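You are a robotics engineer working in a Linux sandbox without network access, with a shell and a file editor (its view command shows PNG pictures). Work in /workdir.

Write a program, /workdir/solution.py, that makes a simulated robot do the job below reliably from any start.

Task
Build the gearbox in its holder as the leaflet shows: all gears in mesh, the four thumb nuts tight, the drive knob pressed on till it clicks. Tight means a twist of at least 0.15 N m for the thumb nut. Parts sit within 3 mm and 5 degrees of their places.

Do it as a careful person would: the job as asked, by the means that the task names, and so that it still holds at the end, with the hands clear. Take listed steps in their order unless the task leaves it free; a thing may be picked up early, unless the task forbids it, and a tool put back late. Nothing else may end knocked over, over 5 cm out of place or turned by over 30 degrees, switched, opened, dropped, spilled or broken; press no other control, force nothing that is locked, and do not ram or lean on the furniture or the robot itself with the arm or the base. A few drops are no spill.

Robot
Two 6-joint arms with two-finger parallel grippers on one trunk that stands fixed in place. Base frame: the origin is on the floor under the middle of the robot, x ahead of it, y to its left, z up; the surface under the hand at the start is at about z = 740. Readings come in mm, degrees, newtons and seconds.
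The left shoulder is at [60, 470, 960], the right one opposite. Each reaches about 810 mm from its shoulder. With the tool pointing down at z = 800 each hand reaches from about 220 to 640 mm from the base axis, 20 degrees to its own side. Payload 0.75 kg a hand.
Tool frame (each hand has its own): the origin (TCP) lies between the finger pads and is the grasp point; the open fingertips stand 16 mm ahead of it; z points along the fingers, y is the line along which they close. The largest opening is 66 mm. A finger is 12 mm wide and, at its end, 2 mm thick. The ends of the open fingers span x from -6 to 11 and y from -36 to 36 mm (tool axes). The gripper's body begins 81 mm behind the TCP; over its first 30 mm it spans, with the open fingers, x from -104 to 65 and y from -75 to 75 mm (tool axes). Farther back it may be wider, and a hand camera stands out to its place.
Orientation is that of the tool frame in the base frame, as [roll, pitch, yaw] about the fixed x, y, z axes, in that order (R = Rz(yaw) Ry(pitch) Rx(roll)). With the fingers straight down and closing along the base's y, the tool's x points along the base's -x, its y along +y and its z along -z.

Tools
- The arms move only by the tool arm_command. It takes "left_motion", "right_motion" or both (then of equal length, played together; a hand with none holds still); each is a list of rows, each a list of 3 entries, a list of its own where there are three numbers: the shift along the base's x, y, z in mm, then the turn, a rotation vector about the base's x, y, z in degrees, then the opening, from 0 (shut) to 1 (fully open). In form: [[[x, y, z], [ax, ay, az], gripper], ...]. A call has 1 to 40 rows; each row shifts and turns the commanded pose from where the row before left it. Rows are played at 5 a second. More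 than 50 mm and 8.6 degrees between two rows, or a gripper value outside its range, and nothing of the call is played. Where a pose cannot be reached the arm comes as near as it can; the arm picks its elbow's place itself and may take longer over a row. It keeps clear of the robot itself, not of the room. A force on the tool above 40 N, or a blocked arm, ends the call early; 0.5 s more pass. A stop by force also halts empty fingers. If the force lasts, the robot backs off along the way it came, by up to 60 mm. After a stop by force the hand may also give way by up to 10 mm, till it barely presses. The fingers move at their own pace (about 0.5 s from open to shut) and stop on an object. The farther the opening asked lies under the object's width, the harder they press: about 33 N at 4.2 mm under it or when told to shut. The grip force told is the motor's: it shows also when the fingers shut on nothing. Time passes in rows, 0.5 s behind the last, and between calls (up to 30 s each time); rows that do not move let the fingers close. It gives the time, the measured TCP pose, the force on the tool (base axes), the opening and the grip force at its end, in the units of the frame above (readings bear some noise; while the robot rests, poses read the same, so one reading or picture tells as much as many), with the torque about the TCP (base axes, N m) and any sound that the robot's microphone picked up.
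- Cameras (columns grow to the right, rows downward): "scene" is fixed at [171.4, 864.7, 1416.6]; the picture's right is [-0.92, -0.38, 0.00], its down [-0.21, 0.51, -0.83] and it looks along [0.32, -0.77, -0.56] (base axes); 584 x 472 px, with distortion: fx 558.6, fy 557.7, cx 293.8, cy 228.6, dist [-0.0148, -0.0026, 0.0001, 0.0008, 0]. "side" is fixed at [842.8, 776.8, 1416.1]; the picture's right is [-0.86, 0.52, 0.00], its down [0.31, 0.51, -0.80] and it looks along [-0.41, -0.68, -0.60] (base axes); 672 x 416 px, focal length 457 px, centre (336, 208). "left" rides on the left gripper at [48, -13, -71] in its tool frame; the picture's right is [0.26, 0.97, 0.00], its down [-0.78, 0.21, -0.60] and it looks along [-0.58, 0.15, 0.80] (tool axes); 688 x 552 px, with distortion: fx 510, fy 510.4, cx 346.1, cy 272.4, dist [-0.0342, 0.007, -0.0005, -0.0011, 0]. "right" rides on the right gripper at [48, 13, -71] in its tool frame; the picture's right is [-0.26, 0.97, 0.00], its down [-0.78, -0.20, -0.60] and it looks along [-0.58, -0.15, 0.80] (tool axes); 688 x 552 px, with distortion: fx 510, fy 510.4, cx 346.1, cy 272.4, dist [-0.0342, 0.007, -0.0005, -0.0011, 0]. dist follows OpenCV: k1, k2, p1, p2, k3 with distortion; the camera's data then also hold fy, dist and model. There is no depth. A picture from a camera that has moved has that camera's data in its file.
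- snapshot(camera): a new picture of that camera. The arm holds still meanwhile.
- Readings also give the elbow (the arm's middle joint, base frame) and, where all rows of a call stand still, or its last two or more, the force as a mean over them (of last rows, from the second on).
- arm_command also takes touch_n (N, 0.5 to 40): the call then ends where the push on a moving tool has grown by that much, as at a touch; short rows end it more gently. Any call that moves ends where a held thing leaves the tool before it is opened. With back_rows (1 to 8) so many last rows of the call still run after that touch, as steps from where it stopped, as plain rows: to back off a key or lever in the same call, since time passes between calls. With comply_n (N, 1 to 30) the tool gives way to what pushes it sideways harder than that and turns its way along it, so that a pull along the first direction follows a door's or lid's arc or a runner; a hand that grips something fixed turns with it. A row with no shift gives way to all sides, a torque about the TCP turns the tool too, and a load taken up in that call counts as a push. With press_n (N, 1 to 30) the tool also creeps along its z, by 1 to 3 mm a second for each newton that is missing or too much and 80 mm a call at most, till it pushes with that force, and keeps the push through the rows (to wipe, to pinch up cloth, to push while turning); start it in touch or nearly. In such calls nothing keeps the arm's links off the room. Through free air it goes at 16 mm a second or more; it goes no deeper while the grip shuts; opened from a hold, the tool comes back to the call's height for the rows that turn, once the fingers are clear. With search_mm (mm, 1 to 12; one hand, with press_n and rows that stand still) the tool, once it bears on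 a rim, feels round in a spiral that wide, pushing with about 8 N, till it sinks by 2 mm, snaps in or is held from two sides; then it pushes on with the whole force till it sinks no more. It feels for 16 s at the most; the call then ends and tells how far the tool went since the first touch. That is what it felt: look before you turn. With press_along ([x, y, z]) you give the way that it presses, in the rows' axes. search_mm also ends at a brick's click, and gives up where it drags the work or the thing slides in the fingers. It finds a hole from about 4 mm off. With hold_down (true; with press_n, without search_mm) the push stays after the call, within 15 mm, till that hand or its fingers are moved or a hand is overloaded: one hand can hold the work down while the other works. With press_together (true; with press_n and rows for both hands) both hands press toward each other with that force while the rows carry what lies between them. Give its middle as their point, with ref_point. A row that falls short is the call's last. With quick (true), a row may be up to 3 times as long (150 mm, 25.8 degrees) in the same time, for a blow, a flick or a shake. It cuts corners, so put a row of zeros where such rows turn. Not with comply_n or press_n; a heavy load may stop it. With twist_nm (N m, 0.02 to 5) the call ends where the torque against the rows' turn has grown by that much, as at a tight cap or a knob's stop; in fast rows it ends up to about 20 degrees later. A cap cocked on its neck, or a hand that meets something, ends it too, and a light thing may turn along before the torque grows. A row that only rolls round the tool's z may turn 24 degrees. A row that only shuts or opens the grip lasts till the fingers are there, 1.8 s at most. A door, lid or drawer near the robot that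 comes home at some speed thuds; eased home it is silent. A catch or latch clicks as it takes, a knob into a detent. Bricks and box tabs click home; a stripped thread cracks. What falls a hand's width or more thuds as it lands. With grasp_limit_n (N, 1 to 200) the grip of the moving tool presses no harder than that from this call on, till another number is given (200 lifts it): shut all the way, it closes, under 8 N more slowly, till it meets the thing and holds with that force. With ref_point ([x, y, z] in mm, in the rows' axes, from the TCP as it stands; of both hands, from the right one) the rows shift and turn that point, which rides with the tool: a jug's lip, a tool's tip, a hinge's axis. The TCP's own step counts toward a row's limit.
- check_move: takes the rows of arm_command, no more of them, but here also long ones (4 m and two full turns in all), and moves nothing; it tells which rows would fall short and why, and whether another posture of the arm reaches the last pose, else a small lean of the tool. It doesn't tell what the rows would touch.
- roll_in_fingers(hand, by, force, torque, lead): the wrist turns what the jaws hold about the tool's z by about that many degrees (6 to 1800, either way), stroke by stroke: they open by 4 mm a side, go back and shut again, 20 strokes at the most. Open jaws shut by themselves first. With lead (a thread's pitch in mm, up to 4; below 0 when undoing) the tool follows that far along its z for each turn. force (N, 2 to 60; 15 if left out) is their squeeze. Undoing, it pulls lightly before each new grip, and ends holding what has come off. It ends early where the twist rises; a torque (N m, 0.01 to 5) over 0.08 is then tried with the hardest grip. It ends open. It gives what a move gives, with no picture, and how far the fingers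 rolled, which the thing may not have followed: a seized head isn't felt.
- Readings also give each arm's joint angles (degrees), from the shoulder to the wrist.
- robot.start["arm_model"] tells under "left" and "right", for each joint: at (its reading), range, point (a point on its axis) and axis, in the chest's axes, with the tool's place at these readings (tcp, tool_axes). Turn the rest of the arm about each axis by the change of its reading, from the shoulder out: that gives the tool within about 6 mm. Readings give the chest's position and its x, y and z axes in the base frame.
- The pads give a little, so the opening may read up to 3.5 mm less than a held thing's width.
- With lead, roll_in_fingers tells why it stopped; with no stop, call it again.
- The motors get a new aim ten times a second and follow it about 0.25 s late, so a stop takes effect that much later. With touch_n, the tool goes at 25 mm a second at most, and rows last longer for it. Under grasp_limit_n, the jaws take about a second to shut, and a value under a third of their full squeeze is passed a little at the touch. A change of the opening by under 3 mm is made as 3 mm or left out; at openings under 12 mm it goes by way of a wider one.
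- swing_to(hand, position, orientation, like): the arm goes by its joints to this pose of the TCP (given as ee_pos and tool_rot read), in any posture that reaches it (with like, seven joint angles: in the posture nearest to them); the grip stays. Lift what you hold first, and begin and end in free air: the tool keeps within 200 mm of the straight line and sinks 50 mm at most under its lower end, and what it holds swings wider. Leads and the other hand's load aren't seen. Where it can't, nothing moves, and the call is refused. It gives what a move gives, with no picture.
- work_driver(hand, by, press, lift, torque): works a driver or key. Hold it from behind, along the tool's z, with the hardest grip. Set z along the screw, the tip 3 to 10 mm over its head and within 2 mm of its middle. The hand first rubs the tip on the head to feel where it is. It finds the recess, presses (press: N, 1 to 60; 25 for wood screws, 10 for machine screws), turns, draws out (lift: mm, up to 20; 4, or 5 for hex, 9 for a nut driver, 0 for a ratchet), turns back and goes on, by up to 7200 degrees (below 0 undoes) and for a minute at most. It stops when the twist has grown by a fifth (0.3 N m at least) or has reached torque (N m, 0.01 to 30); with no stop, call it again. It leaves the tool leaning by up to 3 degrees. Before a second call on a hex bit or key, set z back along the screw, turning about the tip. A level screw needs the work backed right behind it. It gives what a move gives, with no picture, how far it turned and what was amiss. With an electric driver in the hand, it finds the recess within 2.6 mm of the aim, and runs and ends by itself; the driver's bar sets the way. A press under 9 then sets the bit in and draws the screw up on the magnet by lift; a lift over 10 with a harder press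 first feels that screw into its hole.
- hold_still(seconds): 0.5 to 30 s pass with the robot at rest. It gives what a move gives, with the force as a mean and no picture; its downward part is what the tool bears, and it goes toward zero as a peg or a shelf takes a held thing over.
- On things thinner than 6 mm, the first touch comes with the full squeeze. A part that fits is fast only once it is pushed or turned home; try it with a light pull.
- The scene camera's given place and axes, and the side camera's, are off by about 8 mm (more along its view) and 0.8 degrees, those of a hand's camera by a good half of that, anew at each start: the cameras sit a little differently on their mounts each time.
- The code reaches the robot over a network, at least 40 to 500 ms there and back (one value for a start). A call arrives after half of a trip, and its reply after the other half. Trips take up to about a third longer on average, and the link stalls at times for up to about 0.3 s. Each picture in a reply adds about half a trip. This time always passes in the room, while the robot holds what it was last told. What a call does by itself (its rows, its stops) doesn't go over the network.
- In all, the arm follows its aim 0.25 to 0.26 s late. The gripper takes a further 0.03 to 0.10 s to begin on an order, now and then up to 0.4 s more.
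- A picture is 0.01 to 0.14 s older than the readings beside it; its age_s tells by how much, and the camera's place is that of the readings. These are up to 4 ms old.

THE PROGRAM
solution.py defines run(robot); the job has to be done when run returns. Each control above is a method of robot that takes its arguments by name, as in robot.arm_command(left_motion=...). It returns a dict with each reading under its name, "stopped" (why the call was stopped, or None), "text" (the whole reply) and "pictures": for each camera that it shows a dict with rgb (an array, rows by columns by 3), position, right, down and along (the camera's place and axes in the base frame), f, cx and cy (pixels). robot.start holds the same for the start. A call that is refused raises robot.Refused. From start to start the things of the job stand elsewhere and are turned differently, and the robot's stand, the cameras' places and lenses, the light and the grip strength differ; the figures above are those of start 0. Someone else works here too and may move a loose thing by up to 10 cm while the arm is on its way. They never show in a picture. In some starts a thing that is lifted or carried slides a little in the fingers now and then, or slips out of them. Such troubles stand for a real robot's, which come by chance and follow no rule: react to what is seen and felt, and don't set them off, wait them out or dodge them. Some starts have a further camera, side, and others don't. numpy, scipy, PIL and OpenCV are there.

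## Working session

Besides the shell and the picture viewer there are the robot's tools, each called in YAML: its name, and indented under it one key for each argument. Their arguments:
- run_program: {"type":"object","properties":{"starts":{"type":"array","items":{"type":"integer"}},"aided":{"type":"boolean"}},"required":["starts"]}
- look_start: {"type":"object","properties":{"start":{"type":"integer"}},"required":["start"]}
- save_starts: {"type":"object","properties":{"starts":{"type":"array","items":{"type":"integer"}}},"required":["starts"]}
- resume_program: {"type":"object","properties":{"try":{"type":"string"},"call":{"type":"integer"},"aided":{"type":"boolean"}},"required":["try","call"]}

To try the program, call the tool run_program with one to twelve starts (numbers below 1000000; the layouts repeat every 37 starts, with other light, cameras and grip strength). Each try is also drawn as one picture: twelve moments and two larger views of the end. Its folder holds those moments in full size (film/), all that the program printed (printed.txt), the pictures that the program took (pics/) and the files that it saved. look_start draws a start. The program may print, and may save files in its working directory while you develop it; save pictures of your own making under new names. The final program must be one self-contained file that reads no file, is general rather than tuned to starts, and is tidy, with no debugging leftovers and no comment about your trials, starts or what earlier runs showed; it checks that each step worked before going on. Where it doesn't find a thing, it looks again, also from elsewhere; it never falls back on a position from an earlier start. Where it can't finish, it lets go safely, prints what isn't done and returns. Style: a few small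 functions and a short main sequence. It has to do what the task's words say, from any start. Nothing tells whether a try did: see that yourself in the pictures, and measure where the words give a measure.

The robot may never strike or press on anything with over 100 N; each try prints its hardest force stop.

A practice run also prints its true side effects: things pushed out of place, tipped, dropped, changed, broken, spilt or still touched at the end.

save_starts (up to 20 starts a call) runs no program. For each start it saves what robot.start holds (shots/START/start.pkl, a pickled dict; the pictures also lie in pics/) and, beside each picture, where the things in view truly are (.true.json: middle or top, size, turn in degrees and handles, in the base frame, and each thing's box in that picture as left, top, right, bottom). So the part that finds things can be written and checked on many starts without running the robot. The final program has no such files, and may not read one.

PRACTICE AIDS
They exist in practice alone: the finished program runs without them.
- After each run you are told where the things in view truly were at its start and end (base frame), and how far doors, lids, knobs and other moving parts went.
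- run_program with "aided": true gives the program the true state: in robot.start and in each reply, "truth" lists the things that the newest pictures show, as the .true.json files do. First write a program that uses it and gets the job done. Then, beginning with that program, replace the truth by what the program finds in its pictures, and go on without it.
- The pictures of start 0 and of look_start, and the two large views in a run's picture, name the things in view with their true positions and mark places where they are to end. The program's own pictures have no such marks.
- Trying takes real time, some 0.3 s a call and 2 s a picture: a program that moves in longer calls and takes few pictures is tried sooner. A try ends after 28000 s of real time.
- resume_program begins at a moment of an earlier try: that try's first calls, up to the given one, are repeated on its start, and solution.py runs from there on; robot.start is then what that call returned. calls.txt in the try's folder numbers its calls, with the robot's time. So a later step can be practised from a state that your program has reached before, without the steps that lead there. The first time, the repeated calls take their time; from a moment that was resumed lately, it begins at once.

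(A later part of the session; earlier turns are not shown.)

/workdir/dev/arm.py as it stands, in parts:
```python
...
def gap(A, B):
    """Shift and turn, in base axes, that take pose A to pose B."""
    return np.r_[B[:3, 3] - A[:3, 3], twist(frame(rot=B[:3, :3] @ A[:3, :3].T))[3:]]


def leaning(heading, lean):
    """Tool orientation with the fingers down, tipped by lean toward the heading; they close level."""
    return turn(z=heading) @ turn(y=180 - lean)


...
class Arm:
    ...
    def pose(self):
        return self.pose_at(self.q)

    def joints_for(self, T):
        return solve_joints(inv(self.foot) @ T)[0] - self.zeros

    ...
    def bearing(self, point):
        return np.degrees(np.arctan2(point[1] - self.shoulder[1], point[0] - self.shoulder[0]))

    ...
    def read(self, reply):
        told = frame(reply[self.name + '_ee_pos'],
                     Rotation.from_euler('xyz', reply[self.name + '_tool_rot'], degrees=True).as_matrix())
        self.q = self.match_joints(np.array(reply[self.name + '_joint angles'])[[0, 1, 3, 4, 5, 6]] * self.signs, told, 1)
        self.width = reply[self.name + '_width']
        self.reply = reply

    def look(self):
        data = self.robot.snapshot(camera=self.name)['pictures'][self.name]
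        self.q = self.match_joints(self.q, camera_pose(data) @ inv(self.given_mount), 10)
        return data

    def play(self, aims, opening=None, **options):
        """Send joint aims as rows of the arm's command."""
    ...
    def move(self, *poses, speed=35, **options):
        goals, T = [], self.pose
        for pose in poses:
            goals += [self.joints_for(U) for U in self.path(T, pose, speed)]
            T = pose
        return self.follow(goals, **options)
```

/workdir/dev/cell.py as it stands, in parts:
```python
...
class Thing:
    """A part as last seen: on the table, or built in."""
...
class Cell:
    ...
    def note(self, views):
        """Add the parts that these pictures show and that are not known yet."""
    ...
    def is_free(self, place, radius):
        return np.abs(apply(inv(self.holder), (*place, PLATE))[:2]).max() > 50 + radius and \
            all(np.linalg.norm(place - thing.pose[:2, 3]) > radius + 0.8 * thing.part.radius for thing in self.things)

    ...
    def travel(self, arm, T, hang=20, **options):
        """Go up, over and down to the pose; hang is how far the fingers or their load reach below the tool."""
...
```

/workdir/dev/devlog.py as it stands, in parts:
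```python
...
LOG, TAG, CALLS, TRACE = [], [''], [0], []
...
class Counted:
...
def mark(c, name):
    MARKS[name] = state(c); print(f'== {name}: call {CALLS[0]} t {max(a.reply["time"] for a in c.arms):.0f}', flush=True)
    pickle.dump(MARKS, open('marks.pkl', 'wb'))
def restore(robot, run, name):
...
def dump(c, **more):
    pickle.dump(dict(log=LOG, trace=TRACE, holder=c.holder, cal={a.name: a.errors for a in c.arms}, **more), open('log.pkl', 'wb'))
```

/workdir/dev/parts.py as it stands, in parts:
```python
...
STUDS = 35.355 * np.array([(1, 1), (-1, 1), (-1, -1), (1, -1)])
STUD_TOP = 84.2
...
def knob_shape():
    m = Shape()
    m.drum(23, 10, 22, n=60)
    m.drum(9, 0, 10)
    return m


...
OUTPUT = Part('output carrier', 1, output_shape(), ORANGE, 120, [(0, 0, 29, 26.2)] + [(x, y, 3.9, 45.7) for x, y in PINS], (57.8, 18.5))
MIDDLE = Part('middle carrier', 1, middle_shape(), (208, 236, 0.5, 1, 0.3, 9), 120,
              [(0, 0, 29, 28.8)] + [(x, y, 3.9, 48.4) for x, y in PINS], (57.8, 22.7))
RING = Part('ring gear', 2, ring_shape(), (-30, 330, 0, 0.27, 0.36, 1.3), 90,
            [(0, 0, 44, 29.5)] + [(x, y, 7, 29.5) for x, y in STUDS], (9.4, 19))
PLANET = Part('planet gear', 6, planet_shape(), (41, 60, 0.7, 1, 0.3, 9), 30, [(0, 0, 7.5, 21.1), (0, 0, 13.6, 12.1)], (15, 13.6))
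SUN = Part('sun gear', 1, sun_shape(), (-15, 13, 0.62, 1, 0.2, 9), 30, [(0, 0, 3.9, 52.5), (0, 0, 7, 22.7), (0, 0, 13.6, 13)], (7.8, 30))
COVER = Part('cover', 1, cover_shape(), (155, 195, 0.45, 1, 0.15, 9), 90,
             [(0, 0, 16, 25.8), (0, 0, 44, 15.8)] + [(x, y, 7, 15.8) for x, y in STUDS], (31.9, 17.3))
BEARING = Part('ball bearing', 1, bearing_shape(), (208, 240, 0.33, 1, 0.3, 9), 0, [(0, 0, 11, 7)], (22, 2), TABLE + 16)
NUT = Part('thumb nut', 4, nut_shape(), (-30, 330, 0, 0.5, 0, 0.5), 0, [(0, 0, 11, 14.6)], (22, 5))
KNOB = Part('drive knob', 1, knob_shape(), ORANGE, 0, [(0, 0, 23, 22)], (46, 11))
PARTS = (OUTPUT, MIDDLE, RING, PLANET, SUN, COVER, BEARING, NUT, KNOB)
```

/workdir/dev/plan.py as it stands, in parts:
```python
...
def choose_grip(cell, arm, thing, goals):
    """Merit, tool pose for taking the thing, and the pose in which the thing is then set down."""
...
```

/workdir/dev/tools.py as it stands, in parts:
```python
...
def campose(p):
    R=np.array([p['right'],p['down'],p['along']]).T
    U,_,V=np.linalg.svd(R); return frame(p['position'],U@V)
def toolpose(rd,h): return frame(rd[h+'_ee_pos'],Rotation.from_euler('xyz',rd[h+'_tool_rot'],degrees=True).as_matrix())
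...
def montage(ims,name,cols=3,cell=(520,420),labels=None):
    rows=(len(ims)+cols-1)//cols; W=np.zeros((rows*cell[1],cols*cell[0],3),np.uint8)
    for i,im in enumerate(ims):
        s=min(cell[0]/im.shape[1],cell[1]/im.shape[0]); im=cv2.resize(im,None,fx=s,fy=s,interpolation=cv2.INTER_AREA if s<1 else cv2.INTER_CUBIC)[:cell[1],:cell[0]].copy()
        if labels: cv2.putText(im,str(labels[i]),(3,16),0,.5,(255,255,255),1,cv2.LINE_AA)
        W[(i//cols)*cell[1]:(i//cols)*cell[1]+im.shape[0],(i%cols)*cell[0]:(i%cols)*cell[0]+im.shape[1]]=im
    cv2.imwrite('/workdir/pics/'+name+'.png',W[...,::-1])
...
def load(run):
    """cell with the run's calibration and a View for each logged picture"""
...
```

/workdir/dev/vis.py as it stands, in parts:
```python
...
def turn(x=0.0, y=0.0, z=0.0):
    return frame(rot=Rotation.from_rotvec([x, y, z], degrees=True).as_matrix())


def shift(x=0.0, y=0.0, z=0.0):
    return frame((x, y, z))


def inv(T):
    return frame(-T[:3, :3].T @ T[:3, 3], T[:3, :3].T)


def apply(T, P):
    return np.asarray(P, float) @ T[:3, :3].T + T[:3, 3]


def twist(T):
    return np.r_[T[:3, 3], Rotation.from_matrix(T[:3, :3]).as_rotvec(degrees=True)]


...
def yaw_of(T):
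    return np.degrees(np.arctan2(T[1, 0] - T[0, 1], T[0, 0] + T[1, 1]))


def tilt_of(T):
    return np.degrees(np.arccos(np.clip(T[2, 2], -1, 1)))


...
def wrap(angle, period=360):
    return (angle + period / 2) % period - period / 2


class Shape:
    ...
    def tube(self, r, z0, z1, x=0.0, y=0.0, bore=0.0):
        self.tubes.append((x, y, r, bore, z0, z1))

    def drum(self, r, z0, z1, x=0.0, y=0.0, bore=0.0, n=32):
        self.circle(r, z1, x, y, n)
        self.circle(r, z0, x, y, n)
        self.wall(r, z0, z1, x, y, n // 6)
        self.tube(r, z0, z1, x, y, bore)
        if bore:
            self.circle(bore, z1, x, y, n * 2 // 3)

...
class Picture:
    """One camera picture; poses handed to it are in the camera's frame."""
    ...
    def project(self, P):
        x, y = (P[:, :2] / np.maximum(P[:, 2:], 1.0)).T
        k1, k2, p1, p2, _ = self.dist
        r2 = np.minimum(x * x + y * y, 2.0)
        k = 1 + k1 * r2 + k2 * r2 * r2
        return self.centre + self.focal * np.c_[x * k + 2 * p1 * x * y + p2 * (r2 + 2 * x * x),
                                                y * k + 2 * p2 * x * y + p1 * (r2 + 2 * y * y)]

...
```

View /workdir/pics/knob.png

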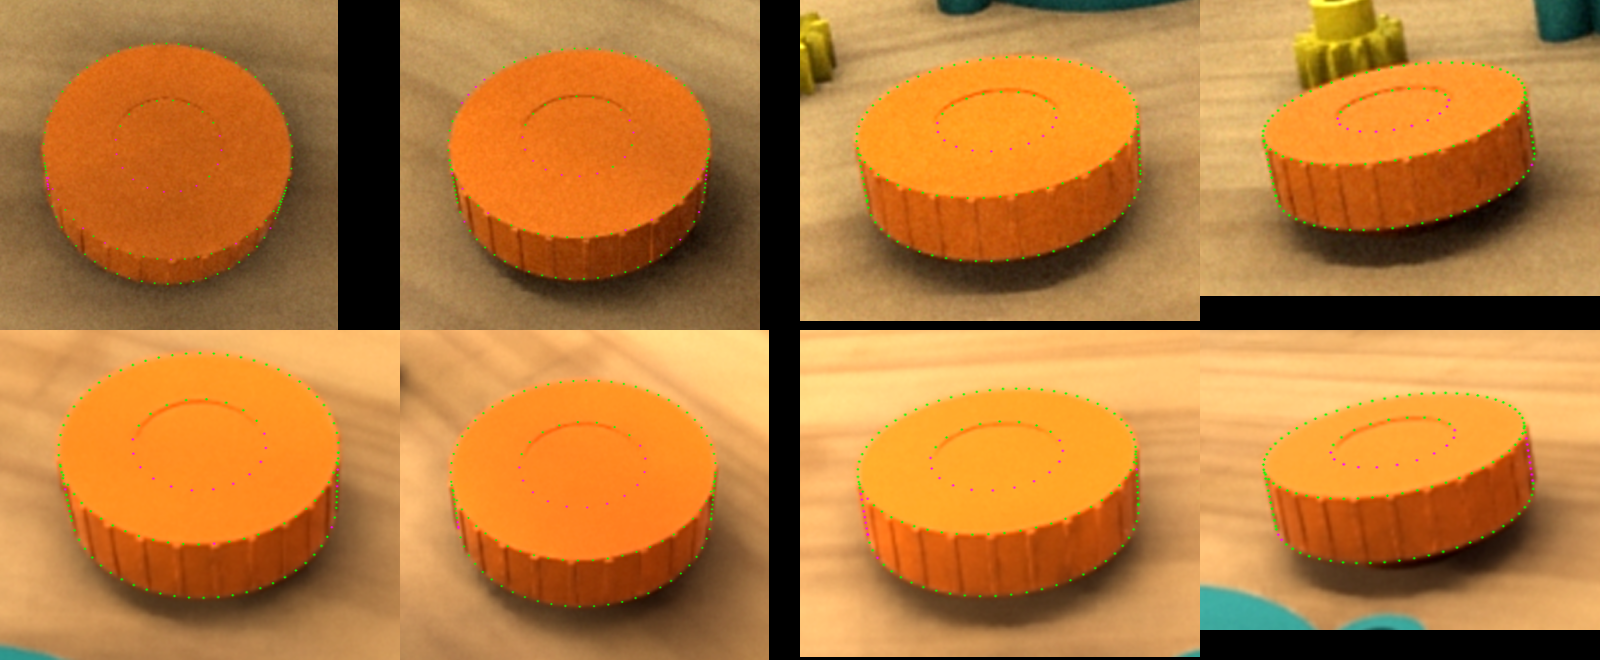

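```bash
cd /workdir/dev; python3 - <<'E'
s=open('parts.py').read()
s=s.replace("""    m.drum(23, 10, 22, n=60)
    m.drum(9, 0, 10)
""","""    m.drum(24.05, 7.8, 19.8, n=60)
    m.tube(10, 0, 7.8)
""").replace("[(0, 0, 23, 22)], (46, 11))","[(0, 0, 24.3, 19.8)], (48.3, 9))")
open('parts.py','w').write(s)
E
cat > p1.py <<'E'
from tools import *
from plan import *
import time
exec(open('devlog.py').read())
for run in ('014_start6','014_start12'):
    c=restore(None,run,'survey')
    cc,V,D=load(run)
    for v in V: v.arm=c.arms[v.arm.name=='right']
    print(c.note([v for v in V if v.tag=='sweep']), twist(c.holder))
    H=c.holder
    for t in c.things:
        p=t.part
        goals={OUTPUT:[H@shift(z=-8.8)@turn(z=a) for a in range(0,120,15)],RING:[H],PLANET:[H@shift(24,0,17.3)],MIDDLE:[H@shift(z=17.3)],SUN:[H@shift(z=46.5)],COVER:[H@shift(z=59)],BEARING:[H@shift(z=78)],NUT:[H@shift(35.4,35.4,84)],KNOB:[H@shift(z=88)]}[p]
        out=[]
        for a in c.arms:
            t0=time.time(); m,pick,res=choose_grip(c,a,t,goals)
            out.append(f'{a.name} {m:.1f} '+(f'lean {180-tilt_of(pick):.0f} off {wrap(yaw_of(pick@turn(y=-180))-a.bearing(pick[:3,3])):.0f}' if pick is not None else '')+f' ({time.time()-t0:.1f}s)')
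        print(p.name,t.pose[:2,3].round(),*out,sep=' | ')
E
python3 p1.py
```

```text
True [527.43  -3.65 754.2    0.     0.   179.61]
output carrier | [395. 130.] | left -inf  (0.8s) | right -inf  (0.9s)
middle carrier | [ 559. -131.] | left -inf  (0.1s) | right -inf  (0.1s)
ring gear | [431. 260.] | left -10.4 lean 25 off 24 (0.1s) | right -inf  (0.2s)
ring gear | [634. 307.] | left -10.3 lean 25 off 23 (0.1s) | right -inf  (0.2s)
planet gear | [ 411. -326.] | left -inf  (0.1s) | right -7.6 lean 25 off -40 (0.2s)
planet gear | [381. -16.] | left -7.3 lean 30 off -11 (0.2s) | right -7.2 lean 25 off -13 (0.2s)
planet gear | [324. -20.] | left -7.3 lean 30 off -3 (0.2s) | right -7.2 lean 25 off -14 (0.2s)
planet gear | [ 338. -347.] | left -inf  (0.1s) | right -7.7 lean 25 off -44 (0.2s)
planet gear | [ 571. -277.] | left -inf  (0.1s) | right -7.2 lean 25 off -10 (0.2s)
planet gear | [ 643. -143.] | left -inf  (0.1s) | right -7.9 lean 30 off -0 (0.2s)
sun gear | [541. 188.] | left -6.0 lean 30 off -0 (0.1s) | right -inf  (0.1s)
cover | [ 616. -370.] | left -inf  (0.1s) | right -6.0 lean 30 off 12 (0.1s)
ball bearing | [ 392. -235.] | left -inf  (0.1s) | right -6.1 lean 30 off 25 (0.1s)
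thumb nut | [326.  39.] | left -7.5 lean 30 off 8 (0.2s) | right -6.1 lean 15 off -2 (0.2s)
thumb nut | [426. -66.] | left -7.5 lean 30 off 3 (0.1s) | right -6.1 lean 15 off -1 (0.3s)
thumb nut | [ 457. -117.] | left -16.2 lean 40 off 16 (0.1s) | right -6.1 lean 15 off -2 (0.3s)
thumb nut | [464. 104.] | left -9.1 lean 25 off 2 (0.2s) | right -inf  (0.1s)
drive knob | [ 498. -313.] | left -inf  (0.1s) | right -6.0 lean 30 off -20 (0.1s)
True [530.12 102.82 754.2    0.     0.     0.3 ]
output carrier | [512. 441.] | left -14.3 lean 8 off 11 (1.8s) | right -inf  (0.4s)
middle carrier | [548. 230.] | left -7.2 lean 8 off 15 (0.2s) | right -inf  (0.1s)
ring gear | [421. 292.] | left -6.1 lean 8 off 1 (0.3s) | right -inf  (0.1s)
ring gear | [350. 481.] | left -6.4 lean 8 off -17 (0.3s) | right -inf  (0.1s)
planet gear | [345.  -6.] | left -11.4 lean 25 off 11 (0.2s) | right -inf  (0.0s)
planet gear | [401.  23.] | left -11.4 lean 25 off -5 (0.2s) | right -inf  (0.0s)
planet gear | [348. 158.] | left -11.6 lean 25 off -27 (0.2s) | right -inf  (0.1s)
planet gear | [ 376. -126.] | left -11.9 lean 35 off -8 (0.2s) | right -inf  (0.0s)
planet gear | [ 544. -322.] | left -inf  (0.2s) | right -inf  (0.1s)
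planet gear | [ 335. -298.] | left -inf  (0.2s) | right -inf  (0.0s)
sun gear | [676. 285.] | left -5.5 lean 25 off -0 (0.2s) | right -inf  (0.1s)
cover | [525. -69.] | left -7.6 lean 40 off 3 (0.2s) | right -inf  (0.1s)
ball bearing | [ 468. -241.] | left -inf  (0.2s) | right -inf  (0.0s)
thumb nut | [417. -49.] | left -6.4 lean 20 off -5 (0.2s) | right -inf  (0.1s)
thumb nut | [317. 358.] | left -6.2 lean 15 off -27 (0.2s) | right -inf  (0.1s)
thumb nut | [317.  59.] | left -6.0 lean 15 off -2 (0.2s) | right -inf  (0.1s)
thumb nut | [607.   3.] | left -inf  (0.2s) | right -inf  (0.1s)
drive knob | [618. -70.] | left -inf  (0.2s) | right -inf  (0.1s)
```

```bash
cd /workdir/dev; cat > exp12.py <<'E'
def run(robot):
    robot=Counted(robot); c=restore(robot,'014_start12','survey')
    try:
        a=c.arms[0]
        c.things.append(Thing(KNOB,shift(618,-71,740)))
        spots=[np.array([x,y]) for x in range(400,640,10) for y in range(-100,400,10) if c.is_free(np.array([x,y]),38) and np.hypot(x-60,y-470)<660]
        p=max(spots,key=lambda p:np.hypot(p[0]-60,p[1]-470)); T=shift(*p,740+17)@leaning(a.bearing(p),27); print('press at',p)
        c.travel(a,shift(z=20)@T,opening=15); mark(c,'press'); P=[]
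        def show(z):
            B=turn(z=a.q[0])[:3,:3]
            print(z,B.T@gap(T,a.pose)[:3],a.aim-a.q,B.T@a.reply['left_contact_force'],B.T@a.reply['left_moment'],a.reply['stopped'])
        for z in list(range(10,-38,-2))+list(range(-32,16,4)):
            a.play(2*[a.joints_for(shift(z=z)@T)]); show(z)
            if z in(10,-14,-36): TAG[0]='press'; a.look()
        print('lateral'); 
        for z in (0,-8,-16): a.play(2*[a.joints_for(shift(z=z)@T)]); show(z)
        B=turn(z=a.q[0])[:3,:3]
        for d in [(0,k) for k in (1,2,4,6,8,4,0,-4,-8,-4,0)]+[(k,0) for k in (1,2,4,6,8,4,0,-4,-8,-4,0)]:
            a.play(2*[a.joints_for(shift(*(B@(*d,-16)))@T)]); show(d)
        a.move(shift(z=15)@T); a.move(shift(z=5)@T); show('before press_n')
        for n in (2,4,8,15):
            r=robot.arm_command(left_motion=[[[0,0,0],[0,0,0],15/66]]*12,press_n=n,press_along=[0,0,-1]); a.read(r); show(n); print(r['text'][:700])
        for k in range(3):
            r=robot.arm_command(left_motion=[[[0,0,5],[0,0,0],15/66]]*2); a.read(r); show('up')
    finally: dump(c)
E
./build.sh vis.py arm.py parts.py cell.py plan.py devlog.py exp12.py
```

```text
(no output)
```

resume_program:
  try: "014_start12"
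  call: 86

```text
start 12: the program ran to its end; ended at 219 s after 74 calls; force stops 0; side effects: gb base is still touched; picture: runs/015_start12/film.png
truly, at the start (base frame, mm): output carrier middle [513.0, 438.0, 763.0], turned -53.0 degrees; middle carrier middle [548.0, 226.0, 764.0], turned 138.0 degrees; sun gear middle [678.0, 280.0, 766.0], turned -107.0 degrees; ring gear middle [352.0, 479.0, 755.0], turned 152.0 degrees; planet gear middle [542.0, -325.0, 750.0], turned -76.0 degrees; planet gear middle [400.0, 21.0, 750.0], turned 87.0 degrees; planet gear middle [333.0, -300.0, 750.0], turned -127.0 degrees; ring gear middle [422.0, 289.0, 755.0], turned 165.0 degrees; planet gear middle [375.0, -128.0, 750.0], turned 165.0 degrees; planet gear middle [349.0, 156.0, 750.0], turned -109.0 degrees; planet gear middle [345.0, -8.0, 750.0], turned -174.0 degrees; gearbox cover middle [524.0, -72.0, 753.0], turned -86.0 degrees; ball bearing middle [466.0, -243.0, 759.0], turned -107.0 degrees; thumb nut middle [608.0, 0.0, 747.0], turned 124.0 degrees; thumb nut middle [320.0, 356.0, 747.0], turned 56.0 degrees; thumb nut middle [318.0, 59.0, 747.0], turned 105.0 degrees
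truly, at the end (base frame, mm): output carrier middle [513.0, 438.0, 763.0], turned -53.0 degrees; middle carrier middle [548.0, 226.0, 764.0], turned 138.0 degrees; sun gear middle [678.0, 280.0, 766.0], turned -107.0 degrees; ring gear middle [352.0, 479.0, 755.0], turned 152.0 degrees; planet gear middle [542.0, -325.0, 750.0], turned -76.0 degrees; planet gear middle [400.0, 21.0, 750.0], turned 87.0 degrees; planet gear middle [333.0, -300.0, 750.0], turned -127.0 degrees; ring gear middle [422.0, 289.0, 755.0], turned 165.0 degrees; planet gear middle [375.0, -128.0, 750.0], turned 165.0 degrees; planet gear middle [349.0, 156.0, 750.0], turned -109.0 degrees; planet gear middle [345.0, -8.0, 750.0], turned -174.0 degrees; gearbox cover middle [524.0, -72.0, 753.0], turned -86.0 degrees; ball bearing middle [466.0, -243.0, 759.0], turned -107.0 degrees; thumb nut middle [608.0, 0.0, 747.0], turned 124.0 degrees; thumb nut middle [320.0, 356.0, 747.0], turned 56.0 degrees; thumb nut middle [318.0, 59.0, 747.0], turned 105.0 degrees

left_mean force: [6.11, -1.19, 6.47]
left_moment: [0.22, 1.05, 0.12]
left_width: 14.8
left_grip_force: 0.1
left_joint angles: [29.2, 59.8, 0.0, 52.3, 2.6, 40.7, 3.7]
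left_elbow: [312.1, 328.9, 1059.9]
right_ee_pos: [323.1, -469.8, 1005.9]
right_tool_rot: [179.3, -0.2, 177.7]
right_contact_force: [0.5, -0.4, 1.0]
right_mean force: [0.86, 0.0, -0.26]
right_moment: [-0.05, 0.01, 0.0]
right_width: 65.9
right_grip_force: 0.0
right_joint angles: [-0.5, -17.0, 0.0, 118.3, 0.7, 78.9, 1.6]
right_elbow: [29.2, -469.9, 1264.1]
left joints allow a turn about the tool's z of: [170.0, -
8 [ 1.64  2.89 10.57] [-0.31  1.33 -0.36  0.19 -0.18  0.57] [ 3.04  1.94 11.1 ] [-0.38  1.19  0.04] None
time: 213.3
left_ee_pos: [633.7, 142.1, 769.7]
left_tool_rot: [-175.8, 27.7, 156.7]
left_contact_force: [3.6, 0.2, 11.1]
left_mean force: [4.05, -0.41, 9.29]
left_moment: [0.25, 1.23, 0.04]
left_width: 14.8
left_grip_force: 0.1
left_joint angles: [29.3, 59.8, 0.0, 52.3, 2.2, 39.9, 3.6]
left_elbow: [312.1, 328.0, 1058.8]
right_ee_pos: [323.1, -469.8, 1005.9]
right_tool_rot: [179.3, -0.2, 177.7]
right_contact_force: [0.0, -0.3, 0.2]
right_mean force: [0.74, -0.09, 0.01]
right_moment: [0.04, 0.01, 0.01]
right_width: 65.9
right_grip_force: 0.0
right_joint angles: [-0.5, -17.0, 0.0, 118.3, 0.7, 78.9, 1.6]
right_elbow: [29.2, -469.9, 1264.1]
left joints allow a turn about the tool's z of: [170.0, 
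15 [ 4.95 -1.17 10.44] [0.03 0.92 0.19 0.29 0.45 0.79] [-9.    0.86 17.1 ] [-0.57  0.85 -0.09] None
time: 216.2
left_ee_pos: [634.6, 137.0, 769.6]
left_tool_rot: [-175.5, 28.5, 156.8]
left_contact_force: [-7.4, 5.2, 17.1]
left_mean force: [-2.6, 2.19, 15.47]
left_moment: [-0.07, 1.02, -0.09]
left_width: 14.8
left_grip_force: 0.0
left_joint angles: [29.7, 60.3, 0.0, 51.8, 2.3, 39.3, 3.8]
left_elbow: [312.0, 327.2, 1057.0]
right_ee_pos: [323.1, -469.8, 1006.0]
right_tool_rot: [179.3, -0.2, 177.7]
right_contact_force: [0.8, -0.1, 0.1]
right_mean force: [0.8, -0.1, -0.07]
right_moment: [-0.01, -0.01, 0.04]
right_width: 65.9
right_grip_force: 0.0
right_joint angles: [-0.5, -17.0, 0.0, 118.3, 0.7, 78.9, 1.6]
right_elbow: [29.2, -469.9, 1264.1]
left joints allow a turn about the tool's z of: [170
up [ 4.35 -1.13 10.45] [0.02 0.96 0.17 0.32 0.25 0.88] [17.39  1.39 10.7 ] [-0.47  1.23  0.11] None
up [ 1.86  1.09 10.27] [-0.17  1.16 -0.03  0.29 -0.45  0.98] [19.96  2.9   5.8 ] [-0.52  1.08  0.17] None
up [-1.95  1.86 11.1 ] [-0.21  1.48 -0.13  0.18 -1.86  1.05] [10.11  2.03  4.1 ] [-0.44  0.89  0.15] None
```

```bash
cd /workdir/runs/015_start12; head -75 printed.txt | cut -c1-150; tail -22 printed.txt | head -0; grep -n -A12 "allow a turn" printed.txt | head -5
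```

```text
press at [630 140]
== press: call 87 t 143
10 [ 0.62 -0.8  15.85] [-0.01  0.89 -0.84  0.43  0.62  0.4 ] [ 7.96 -0.65  9.2 ] [-0.18  0.77  0.06] None
8 [ 1.04 -0.73 15.54] [-0.04  1.11 -1.02  0.52  0.82  0.47] [ 1.54 -0.28  8.7 ] [-0.28  0.6   0.13] None
6 [ 1.04 -0.73 15.54] [-0.04  1.33 -1.06  0.52  0.63  0.47] [-1.43 -0.93 10.3 ] [-0.22  0.71  0.13] None
4 [ 1.12 -0.69 15.44] [-0.04  1.53 -1.07  0.52  0.47  0.47] [-1.64 -0.36 10.6 ] [-0.23  0.87  0.13] None
2 [ 1.64 -0.72 15.05] [-0.04  1.65 -1.03  0.52  0.42  0.47] [-2.9   0.65 12.1 ] [-0.26  1.08  0.14] None
0 [ 2.24 -0.9  14.53] [-0.02  1.81 -1.12  0.52  0.6   0.51] [ 2.39 -1.17 12.  ] [-0.3   1.08  0.11] None
-2 [ 2.81 -0.94 14.14] [-0.02  1.96 -1.16  0.52  0.66  0.51] [ 2.62 -0.35 13.4 ] [-0.29  1.14  0.12] None
-4 [ 3.02 -0.86 13.62] [-0.04  2.12 -1.2   0.6   0.62  0.46] [-1.3  -0.74 15.2 ] [-0.39  1.31  0.1 ] None
-6 [ 4.74 -0.72 11.9 ] [-0.06  1.9  -0.8   0.63  0.74  0.71] [-3.36  0.05 14.4 ] [-0.32  1.01  0.13] None
-8 [ 5.08 -0.75 11.11] [-0.06  1.95 -0.65  0.64  0.52  0.8 ] [-1.67  0.32 14.4 ] [-0.37  1.2   0.13] None
-10 [ 5.31 -0.74 11.01] [-0.06  2.12 -0.61  0.64  0.33  0.8 ] [-8.24 -0.88 16.8 ] [-0.46  0.82  0.02] None
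-12 [ 5.59 -0.81 11.01] [-0.05  2.31 -0.6   0.63  0.17  0.71] [-11.77  -0.13  18.3 ] [-0.53  0.68 -0.08] None
-14 [ 5.72 -0.85 11.  ] [-0.05  2.52 -0.63  0.64  0.01  0.61] [-1.16  0.83 20.4 ] [-0.65  1.18 -0.16] None
-16 [ 5.93 -0.64 10.9 ] [-0.08  2.74 -0.72  0.69 -0.05  0.57] [-6.27  0.93 21.6 ] [-0.61  1.15 -0.17] None
-18 [ 6.79 -0.76 11.29] [-0.07  2.97 -0.8   0.73  0.09  0.4 ] [-1.82  1.38 23.5 ] [-0.78  1.13 -0.25] None
-20 [ 6.87 -0.71 11.39] [-0.08  3.21 -0.87  0.73 -0.06  0.4 ] [-13.58   0.23  23.5 ] [-0.7   1.03 -0.28] None
-22 [ 7.61 -0.55 11.58] [-0.09  3.38 -0.81  0.73 -0.14  0.39] [-11.91   1.75  24.2 ] [-0.77  1.16 -0.32] None
-24 [ 8.73 -0.16 11.88] [-0.13  3.5  -0.66  0.74 -0.18  0.31] [-15.02   1.16  25.7 ] [-0.81  1.27 -0.33] None
-26 [ 9.88  0.24 12.47] [-0.16  3.64 -0.5   0.72 -0.27  0.3 ] [-16.22   1.06  27.7 ] [-0.83  1.3  -0.29] None
-28 [10.64  0.52 12.67] [-0.18  3.87 -0.62  0.72 -0.11  0.32] [-11.13   1.41  28.4 ] [-0.92  1.38 -0.36] None
-30 [11.03  0.6  12.77] [-0.19  4.1  -0.7   0.75 -0.15  0.3 ] [-14.55   2.58  28.8 ] [-0.89  1.41 -0.37] None
-32 [12.39  1.2  13.25] [-0.26  4.23 -0.58  0.82 -0.09  0.27] [-14.9   1.6  29.3] [-0.97  1.44 -0.39] None
-34 [13.44  1.55 13.54] [-0.29  4.37 -0.47  0.83 -0.12  0.29] [-16.96   1.6   29.7 ] [-0.96  1.49 -0.41] None
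-36 [14.16  1.92 13.85] [-0.32  4.57 -0.45  0.81 -0.18  0.28] [-16.67   2.11  30.9 ] [-1.02  1.55 -0.42] None
-32 [14.29  1.88 13.94] [-0.32  4.04 -0.18  0.82  0.1   0.32] [-11.98   2.34  30.1 ] [-0.95  1.42 -0.41] None
-28 [13.98  1.83 13.74] [-0.32  3.54  0.02  0.85  0.3   0.31] [-6.61  1.56 28.4 ] [-0.94  1.32 -0.34] None
-24 [13.37  1.66 13.25] [-0.31  3.    0.28  0.87  0.34  0.32] [ 4.25  1.01 27.  ] [-0.87  1.35 -0.33] None
-20 [11.51  0.77 12.85] [-0.24  2.69  0.17  0.91  0.31  0.31] [ 4.77  1.31 26.  ] [-0.8   1.16 -0.31] None
-16 [10.    0.01 12.07] [-0.18  2.23  0.3   0.94  0.16  0.3 ] [-1.88  0.89 23.4 ] [-0.72  1.04 -0.29] None
-12 [ 7.92 -0.9  11.57] [-0.1   1.99  0.01  0.92  0.26  0.32] [ 4.01  0.43 20.2 ] [-0.71  0.85 -0.13] None
-8 [ 6.86 -1.46 11.39] [-0.03  1.63 -0.02  0.84  0.41  0.39] [ 8.   1.1 16.7] [-0.62  1.03 -0.09] None
-4 [ 5.7  -1.18 10.9 ] [-0.06  1.21  0.03  0.82  0.44  0.68] [11.88  0.54 13.5 ] [-0.54  1.1   0.11] None
0 [ 4.65 -0.73 10.7 ] [-0.09  0.91 -0.17  0.8   0.77  0.87] [17.86  0.93 10.6 ] [-0.51  1.15  0.16] None
4 [ 3.44  0.24 10.71] [-0.16  0.57 -0.17  0.72  0.76  0.88] [18.34  1.29  9.4 ] [-0.53  1.15  0.23] None
8 [ 2.23  1.78 10.42] [-0.3   0.18 -0.13  0.73  0.72  0.88] [18.97  2.17  7.7 ] [-0.52  1.01  0.18] None
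12 [ 0.9   3.14 10.54] [-0.4  -0.1  -0.25  0.65  0.79  0.88] [17.14  2.14  5.8 ] [-0.49  1.08  0.18] None
lateral
0 [ 1.38  3.27 10.53] [-0.41  1.2  -0.49  0.63 -0.09  0.79] [ 1.68  1.51 10.5 ] [-0.36  1.04  0.17] None
-8 [ 3.93  0.71 11.01] [-0.2   2.   -0.65  0.73  0.09  0.8 ] [-2.98 -0.42 15.8 ] [-0.38  1.44  0.18] None
-16 [ 6.25 -1.23 11.  ] [-0.05  2.66 -0.53  0.84 -0.16  0.62] [-10.36   0.22  21.8 ] [-0.56  1.09 -0.08] None
(0, 1) [ 6.44 -1.36 11.09] [ 0.05  2.64 -0.49  0.83 -0.14  0.55] [-9.89 -0.21 21.4 ] [-0.57  1.13 -0.11] None
(0, 2) [ 6.67 -1.36 11.18] [ 0.14  2.64 -0.5   0.78 -0.05  0.59] [-5.63  0.6  21.5 ] [-0.58  1.17 -0.11] None
(0, 4) [ 6.92 -1.45 11.17] [ 0.33  2.62 -0.48  0.77  0.03  0.72] [-4.47 -1.85 21.4 ] [-0.57  1.25 -0.09] None
(0, 6) [ 6.61 -1.43 11.06] [ 0.5   2.66 -0.57  0.79  0.03  0.88] [-5.15 -0.85 21.2 ] [-0.47  1.21 -0.01] None
(0, 8) [ 6.65 -1.53 11.04] [ 0.67  2.65 -0.57  0.84  0.04  0.98] [-6.   -2.59 21.  ] [-0.36  1.21  0.07] None
(0, 4) [ 6.86 -1.54 11.04] [ 0.25  2.63 -0.56  1.19  0.11  0.36] [ 4.26 -1.04 22.  ] [-0.59  1.43  0.01] None
(0, 0) [ 6.88 -1.3  11.15] [-0.12  2.66 -0.59  1.23  0.13 -0.01] [ 2.15  0.07 22.8 ] [-0.71  1.42 -0.13] None
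(0, -4) [ 6.97 -1.01 11.29] [-0.45  2.67 -0.59  1.    0.14 -0.12] [-1.02  2.41 22.1 ] [-0.85  1.24 -0.29] None
(0, -8) [ 7.22 -0.82 11.52] [-0.78  2.68 -0.58  0.84  0.17 -0.34] [-3.54  3.39 22.3 ] [-1.04  1.12 -0.45] None
(0, -4) [ 7.31 -0.79 11.52] [-0.38  2.67 -0.56  0.55  0.21  0.29] [ 3.98  1.69 22.4 ] [-0.92  1.39 -0.4 ] None
(0, 0) [ 7.25 -1.18 11.39] [-0.03  2.66 -0.58  0.72  0.25  0.57] [ 3.83  0.34 22.3 ] [-0.68  1.43 -0.21] None
(1, 0) [ 7.24 -1.18 11.4 ] [-0.04  2.93 -1.15  0.73  0.55  0.61] [-6.61 -0.31 19.8 ] [-0.61  0.89 -0.08] None
(2, 0) [ 7.25 -1.14 11.2 ] [-0.04  3.04 -1.34  0.73  0.41  0.58] [-14.91  -0.07  20.5 ] [-0.61  0.7  -0.13] None
(4, 0) [ 8.91 -0.18 11.49] [-0.13  3.16 -1.54  0.74  0.47  0.49] [-14.57   0.37  20.8 ] [-0.71  0.69 -0.15] None
(6, 0) [11.71  1.35 12.  ] [-0.26  3.01 -1.15  0.7   0.23  0.51] [-15.06   2.08  20.8 ] [-0.83  0.7  -0.25] None
(8, 0) [14.51  2.92 12.48] [-0.38  2.97 -1.05  0.66  0.35  0.42] [-15.24   2.24  20.9 ] [-0.83  0.74 -0.27] None
(4, 0) [11.73  1.31 12.28] [-0.25  2.6  -0.3   0.71 -0.01  0.4 ] [ 6.45  0.76 22.3 ] [-0.67  1.4  -0.24] None
(0, 0) [ 7.81 -1.08 11.58] [-0.07  2.48 -0.16  0.84 -0.08  0.41] [ 5.45  0.33 22.5 ] [-0.69  1.37 -0.23] None
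(-4, 0) [ 6.95 -1.49 11.97] [-0.03  2.12  0.47  0.87  0.31  0.74] [16.83  0.94 19.8 ] [-0.58  1.96  0.04] None
(-8, 0) [ 3.2   5.03 12.96] [-0.6   2.42 -0.04  0.92  0.89  1.16] [23.89  3.31 17.9 ] [-0.8   2.23  0.07] None
(-4, 0) [ 4.09  2.49 12.27] [-0.38  2.77 -0.71  0.91  0.62  1.17] [-3.4   0.96 17.4 ] [-0.48  1.23  0.25] None
(0, 0) [ 6.02 -1.43 10.98] [-0.05  2.84 -0.97  0.93  0.29  0.8 ] [-12.73  -0.67  20.5 ] [-0.56  0.8  -0.01] None
before press_n [ 1.94  1.89 10.64] [-0.3   1.35 -0.43  0.6   0.02  0.45] [-0.18  1.96 10.9 ] [-0.41  1.39  0.12] None
2 [-0.16  3.09 10.45] [-0.41  1.41 -0.34  0.61 -0.87  0.76] [15.92  2.27  5.7 ] [-0.45  0.97  0.17] None
time: 207.4
left_ee_pos: [632.2, 143.1, 769.6]
left_tool_rot: [-175.3, 27.1, 157.3]
left_contact_force: [15.0, -5.8, 5.7]
left_mean force: [8.62, -2.41, 7.69]
left_moment: [0.08, 1.07, 0.17]
left_width: 14.8
left_grip_force: 0.1
left_joint angles: [29.2, 59.8, 0.0, 52.3, 2.6, 40.6, 3.8]
86:left joints allow a turn about the tool's z of: [170.0
87-4 [-0.31  3.14 10.55] [-0.41  1.41 -0.31  0.6  -0.97  0.67] [7.21 1.86 7.1 ] [-0.32  1.02  0.12] None
88-time: 210.3
89-left_ee_pos: [632.1, 143.2, 769.7]
90-left_tool_rot: [-175.4, 27.0, 157.2]
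```

View /workdir/runs/015_start12/film.png

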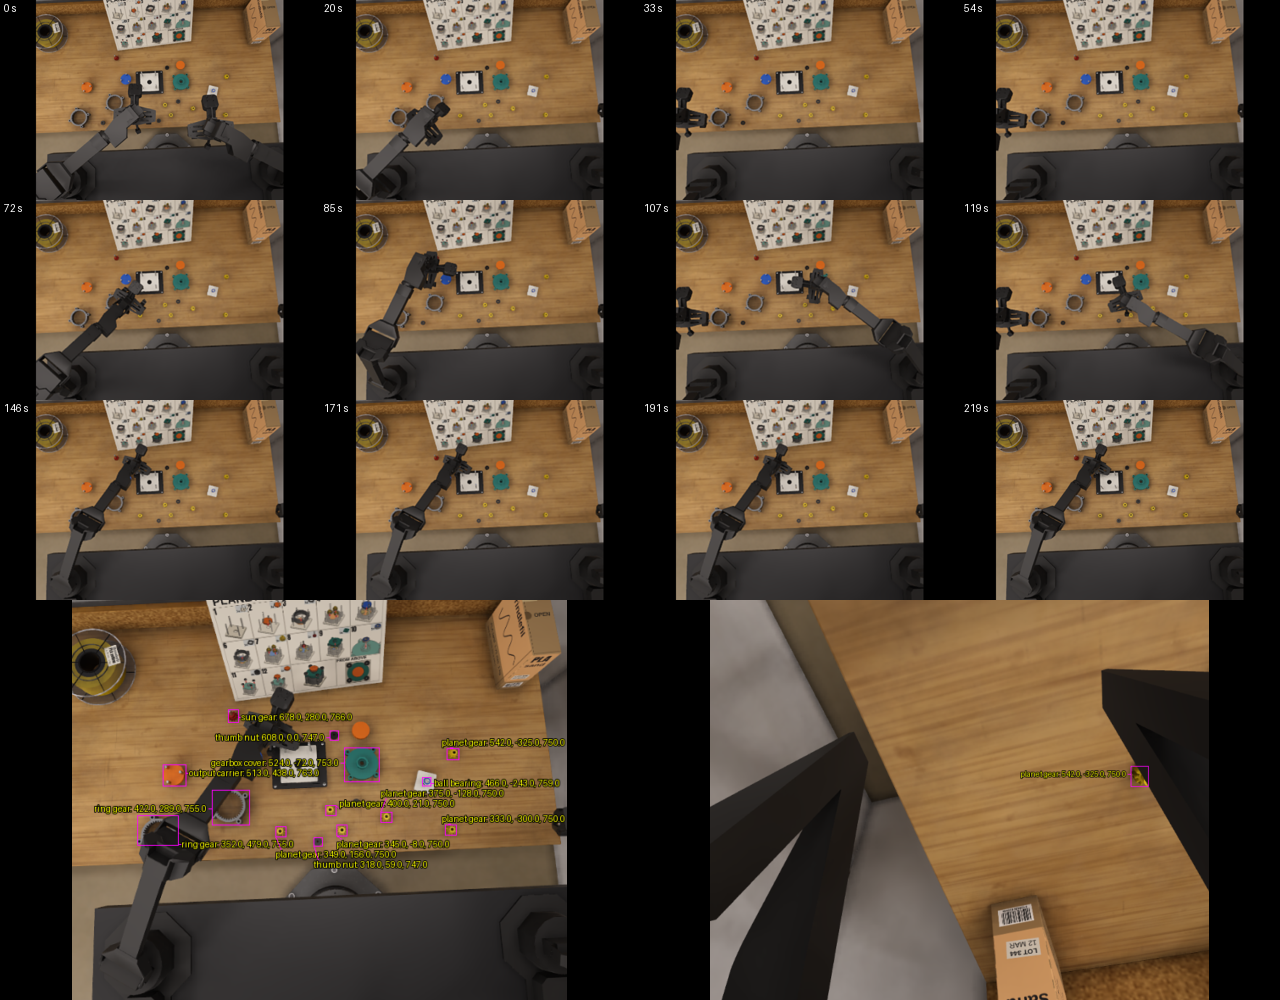

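```bash
cd /workdir/dev; cat > f9.py <<'E'
from tools import *
from cell import *
c,V,D=load('015_start12'); a=c.arms[0]
for call,k,kw,r in D['trace'][:40:3]:
    a.read(r); P=apply(c.holder,np.c_[STUDS,[STUD_TOP]*4]); print(call,apply(inv(a.pose),P)[:2].round(1).tolist(),r['left_contact_force'][2])
print(D['trace'][-1][3]['text'][-900:])
import glob
ims=[]
for s in (0,3,5,9):
  st=pickle.load(open(f'/workdir/shots/{s}/start.pkl','rb'))
  for cam in st['pictures']:
    if cam in('scene','side'):
        p=st['pictures'][cam]; pic=Picture(p); C=campose(p)
        for h in('left',):
            T=toolpose(st,h); u,v=pic.project(apply(inv(C)@T,[(0,0,-60)]))[0].astype(int)
            ims.append(np.clip(pic.rgb[max(v-70,0):v+70,max(u-80,0):u+80]*2.5,0,255).astype(np.uint8))
montage(ims,'a',3,(480,420))
E
python3 f9.py
```

```text
87 [[18.7, -33.3, -79.8], [73.7, -68.5, -107.0]] 10.5
91 [[19.4, -33.3, -84.3], [73.9, -68.3, -112.7]] 10.3
94 [[19.5, -33.1, -85.9], [73.8, -68.1, -114.6]] 12.0
97 [[19.7, -33.3, -89.6], [74.0, -68.1, -118.8]] 14.4
100 [[20.0, -33.2, -90.8], [74.2, -68.0, -120.0]] 18.3
104 [[20.4, -33.4, -91.2], [74.3, -68.4, -120.8]] 23.5
107 [[21.8, -34.0, -91.8], [75.4, -69.0, -121.8]] 25.7
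110 [[23.3, -34.7, -92.4], [76.6, -69.7, -123.0]] 28.8
113 [[25.5, -35.9, -93.4], [78.6, -70.8, -124.6]] 30.9
117 [[25.1, -35.7, -93.3], [78.4, -70.5, -124.2]] 27.0
120 [[21.6, -33.4, -91.5], [75.5, -68.4, -121.0]] 20.2
123 [[19.8, -33.3, -90.4], [74.3, -67.8, -119.3]] 10.6
126 [[18.2, -36.8, -88.6], [73.4, -71.0, -116.5]] 5.8
129 [[20.4, -33.0, -91.1], [74.6, -67.7, -120.3]] 21.8
time: 219.2
left_ee_pos: [630.0, 142.8, 770.2]
left_tool_rot: [-175.7, 26.4, 157.0]
left_contact_force: [9.8, -3.2, 4.1]
left_moment: [0.05, 0.99, 0.15]
left_width: 14.8
left_grip_force: 0.0
left_joint angles: [29.4, 59.7, 0.0, 52.1, 2.2, 41.6, 4.1]
left_elbow: [312.0, 327.9, 1060.0]
right_ee_pos: [323.1, -469.8, 1006.0]
right_tool_rot: [179.3, -0.2, 177.7]
right_contact_force: [0.9, 0.3, 0.2]
right_moment: [0.01, -0.02, 0.04]
right_width: 65.9
right_grip_force: 0.0
right_joint angles: [-0.5, -17.0, 0.0, 118.3, 0.7, 78.9, 1.6]
right_elbow: [29.2, -469.9, 1264.1]
left joints allow a turn about the tool's z of: [170.0, -170.0]
chest position: [-0.0, -0.2, 959.9]
chest axes: [[1.0, 0.0, -0.0001], [0.0, 1.0, 0.0001], [0.0001, -0.0001, 1.0]]
```

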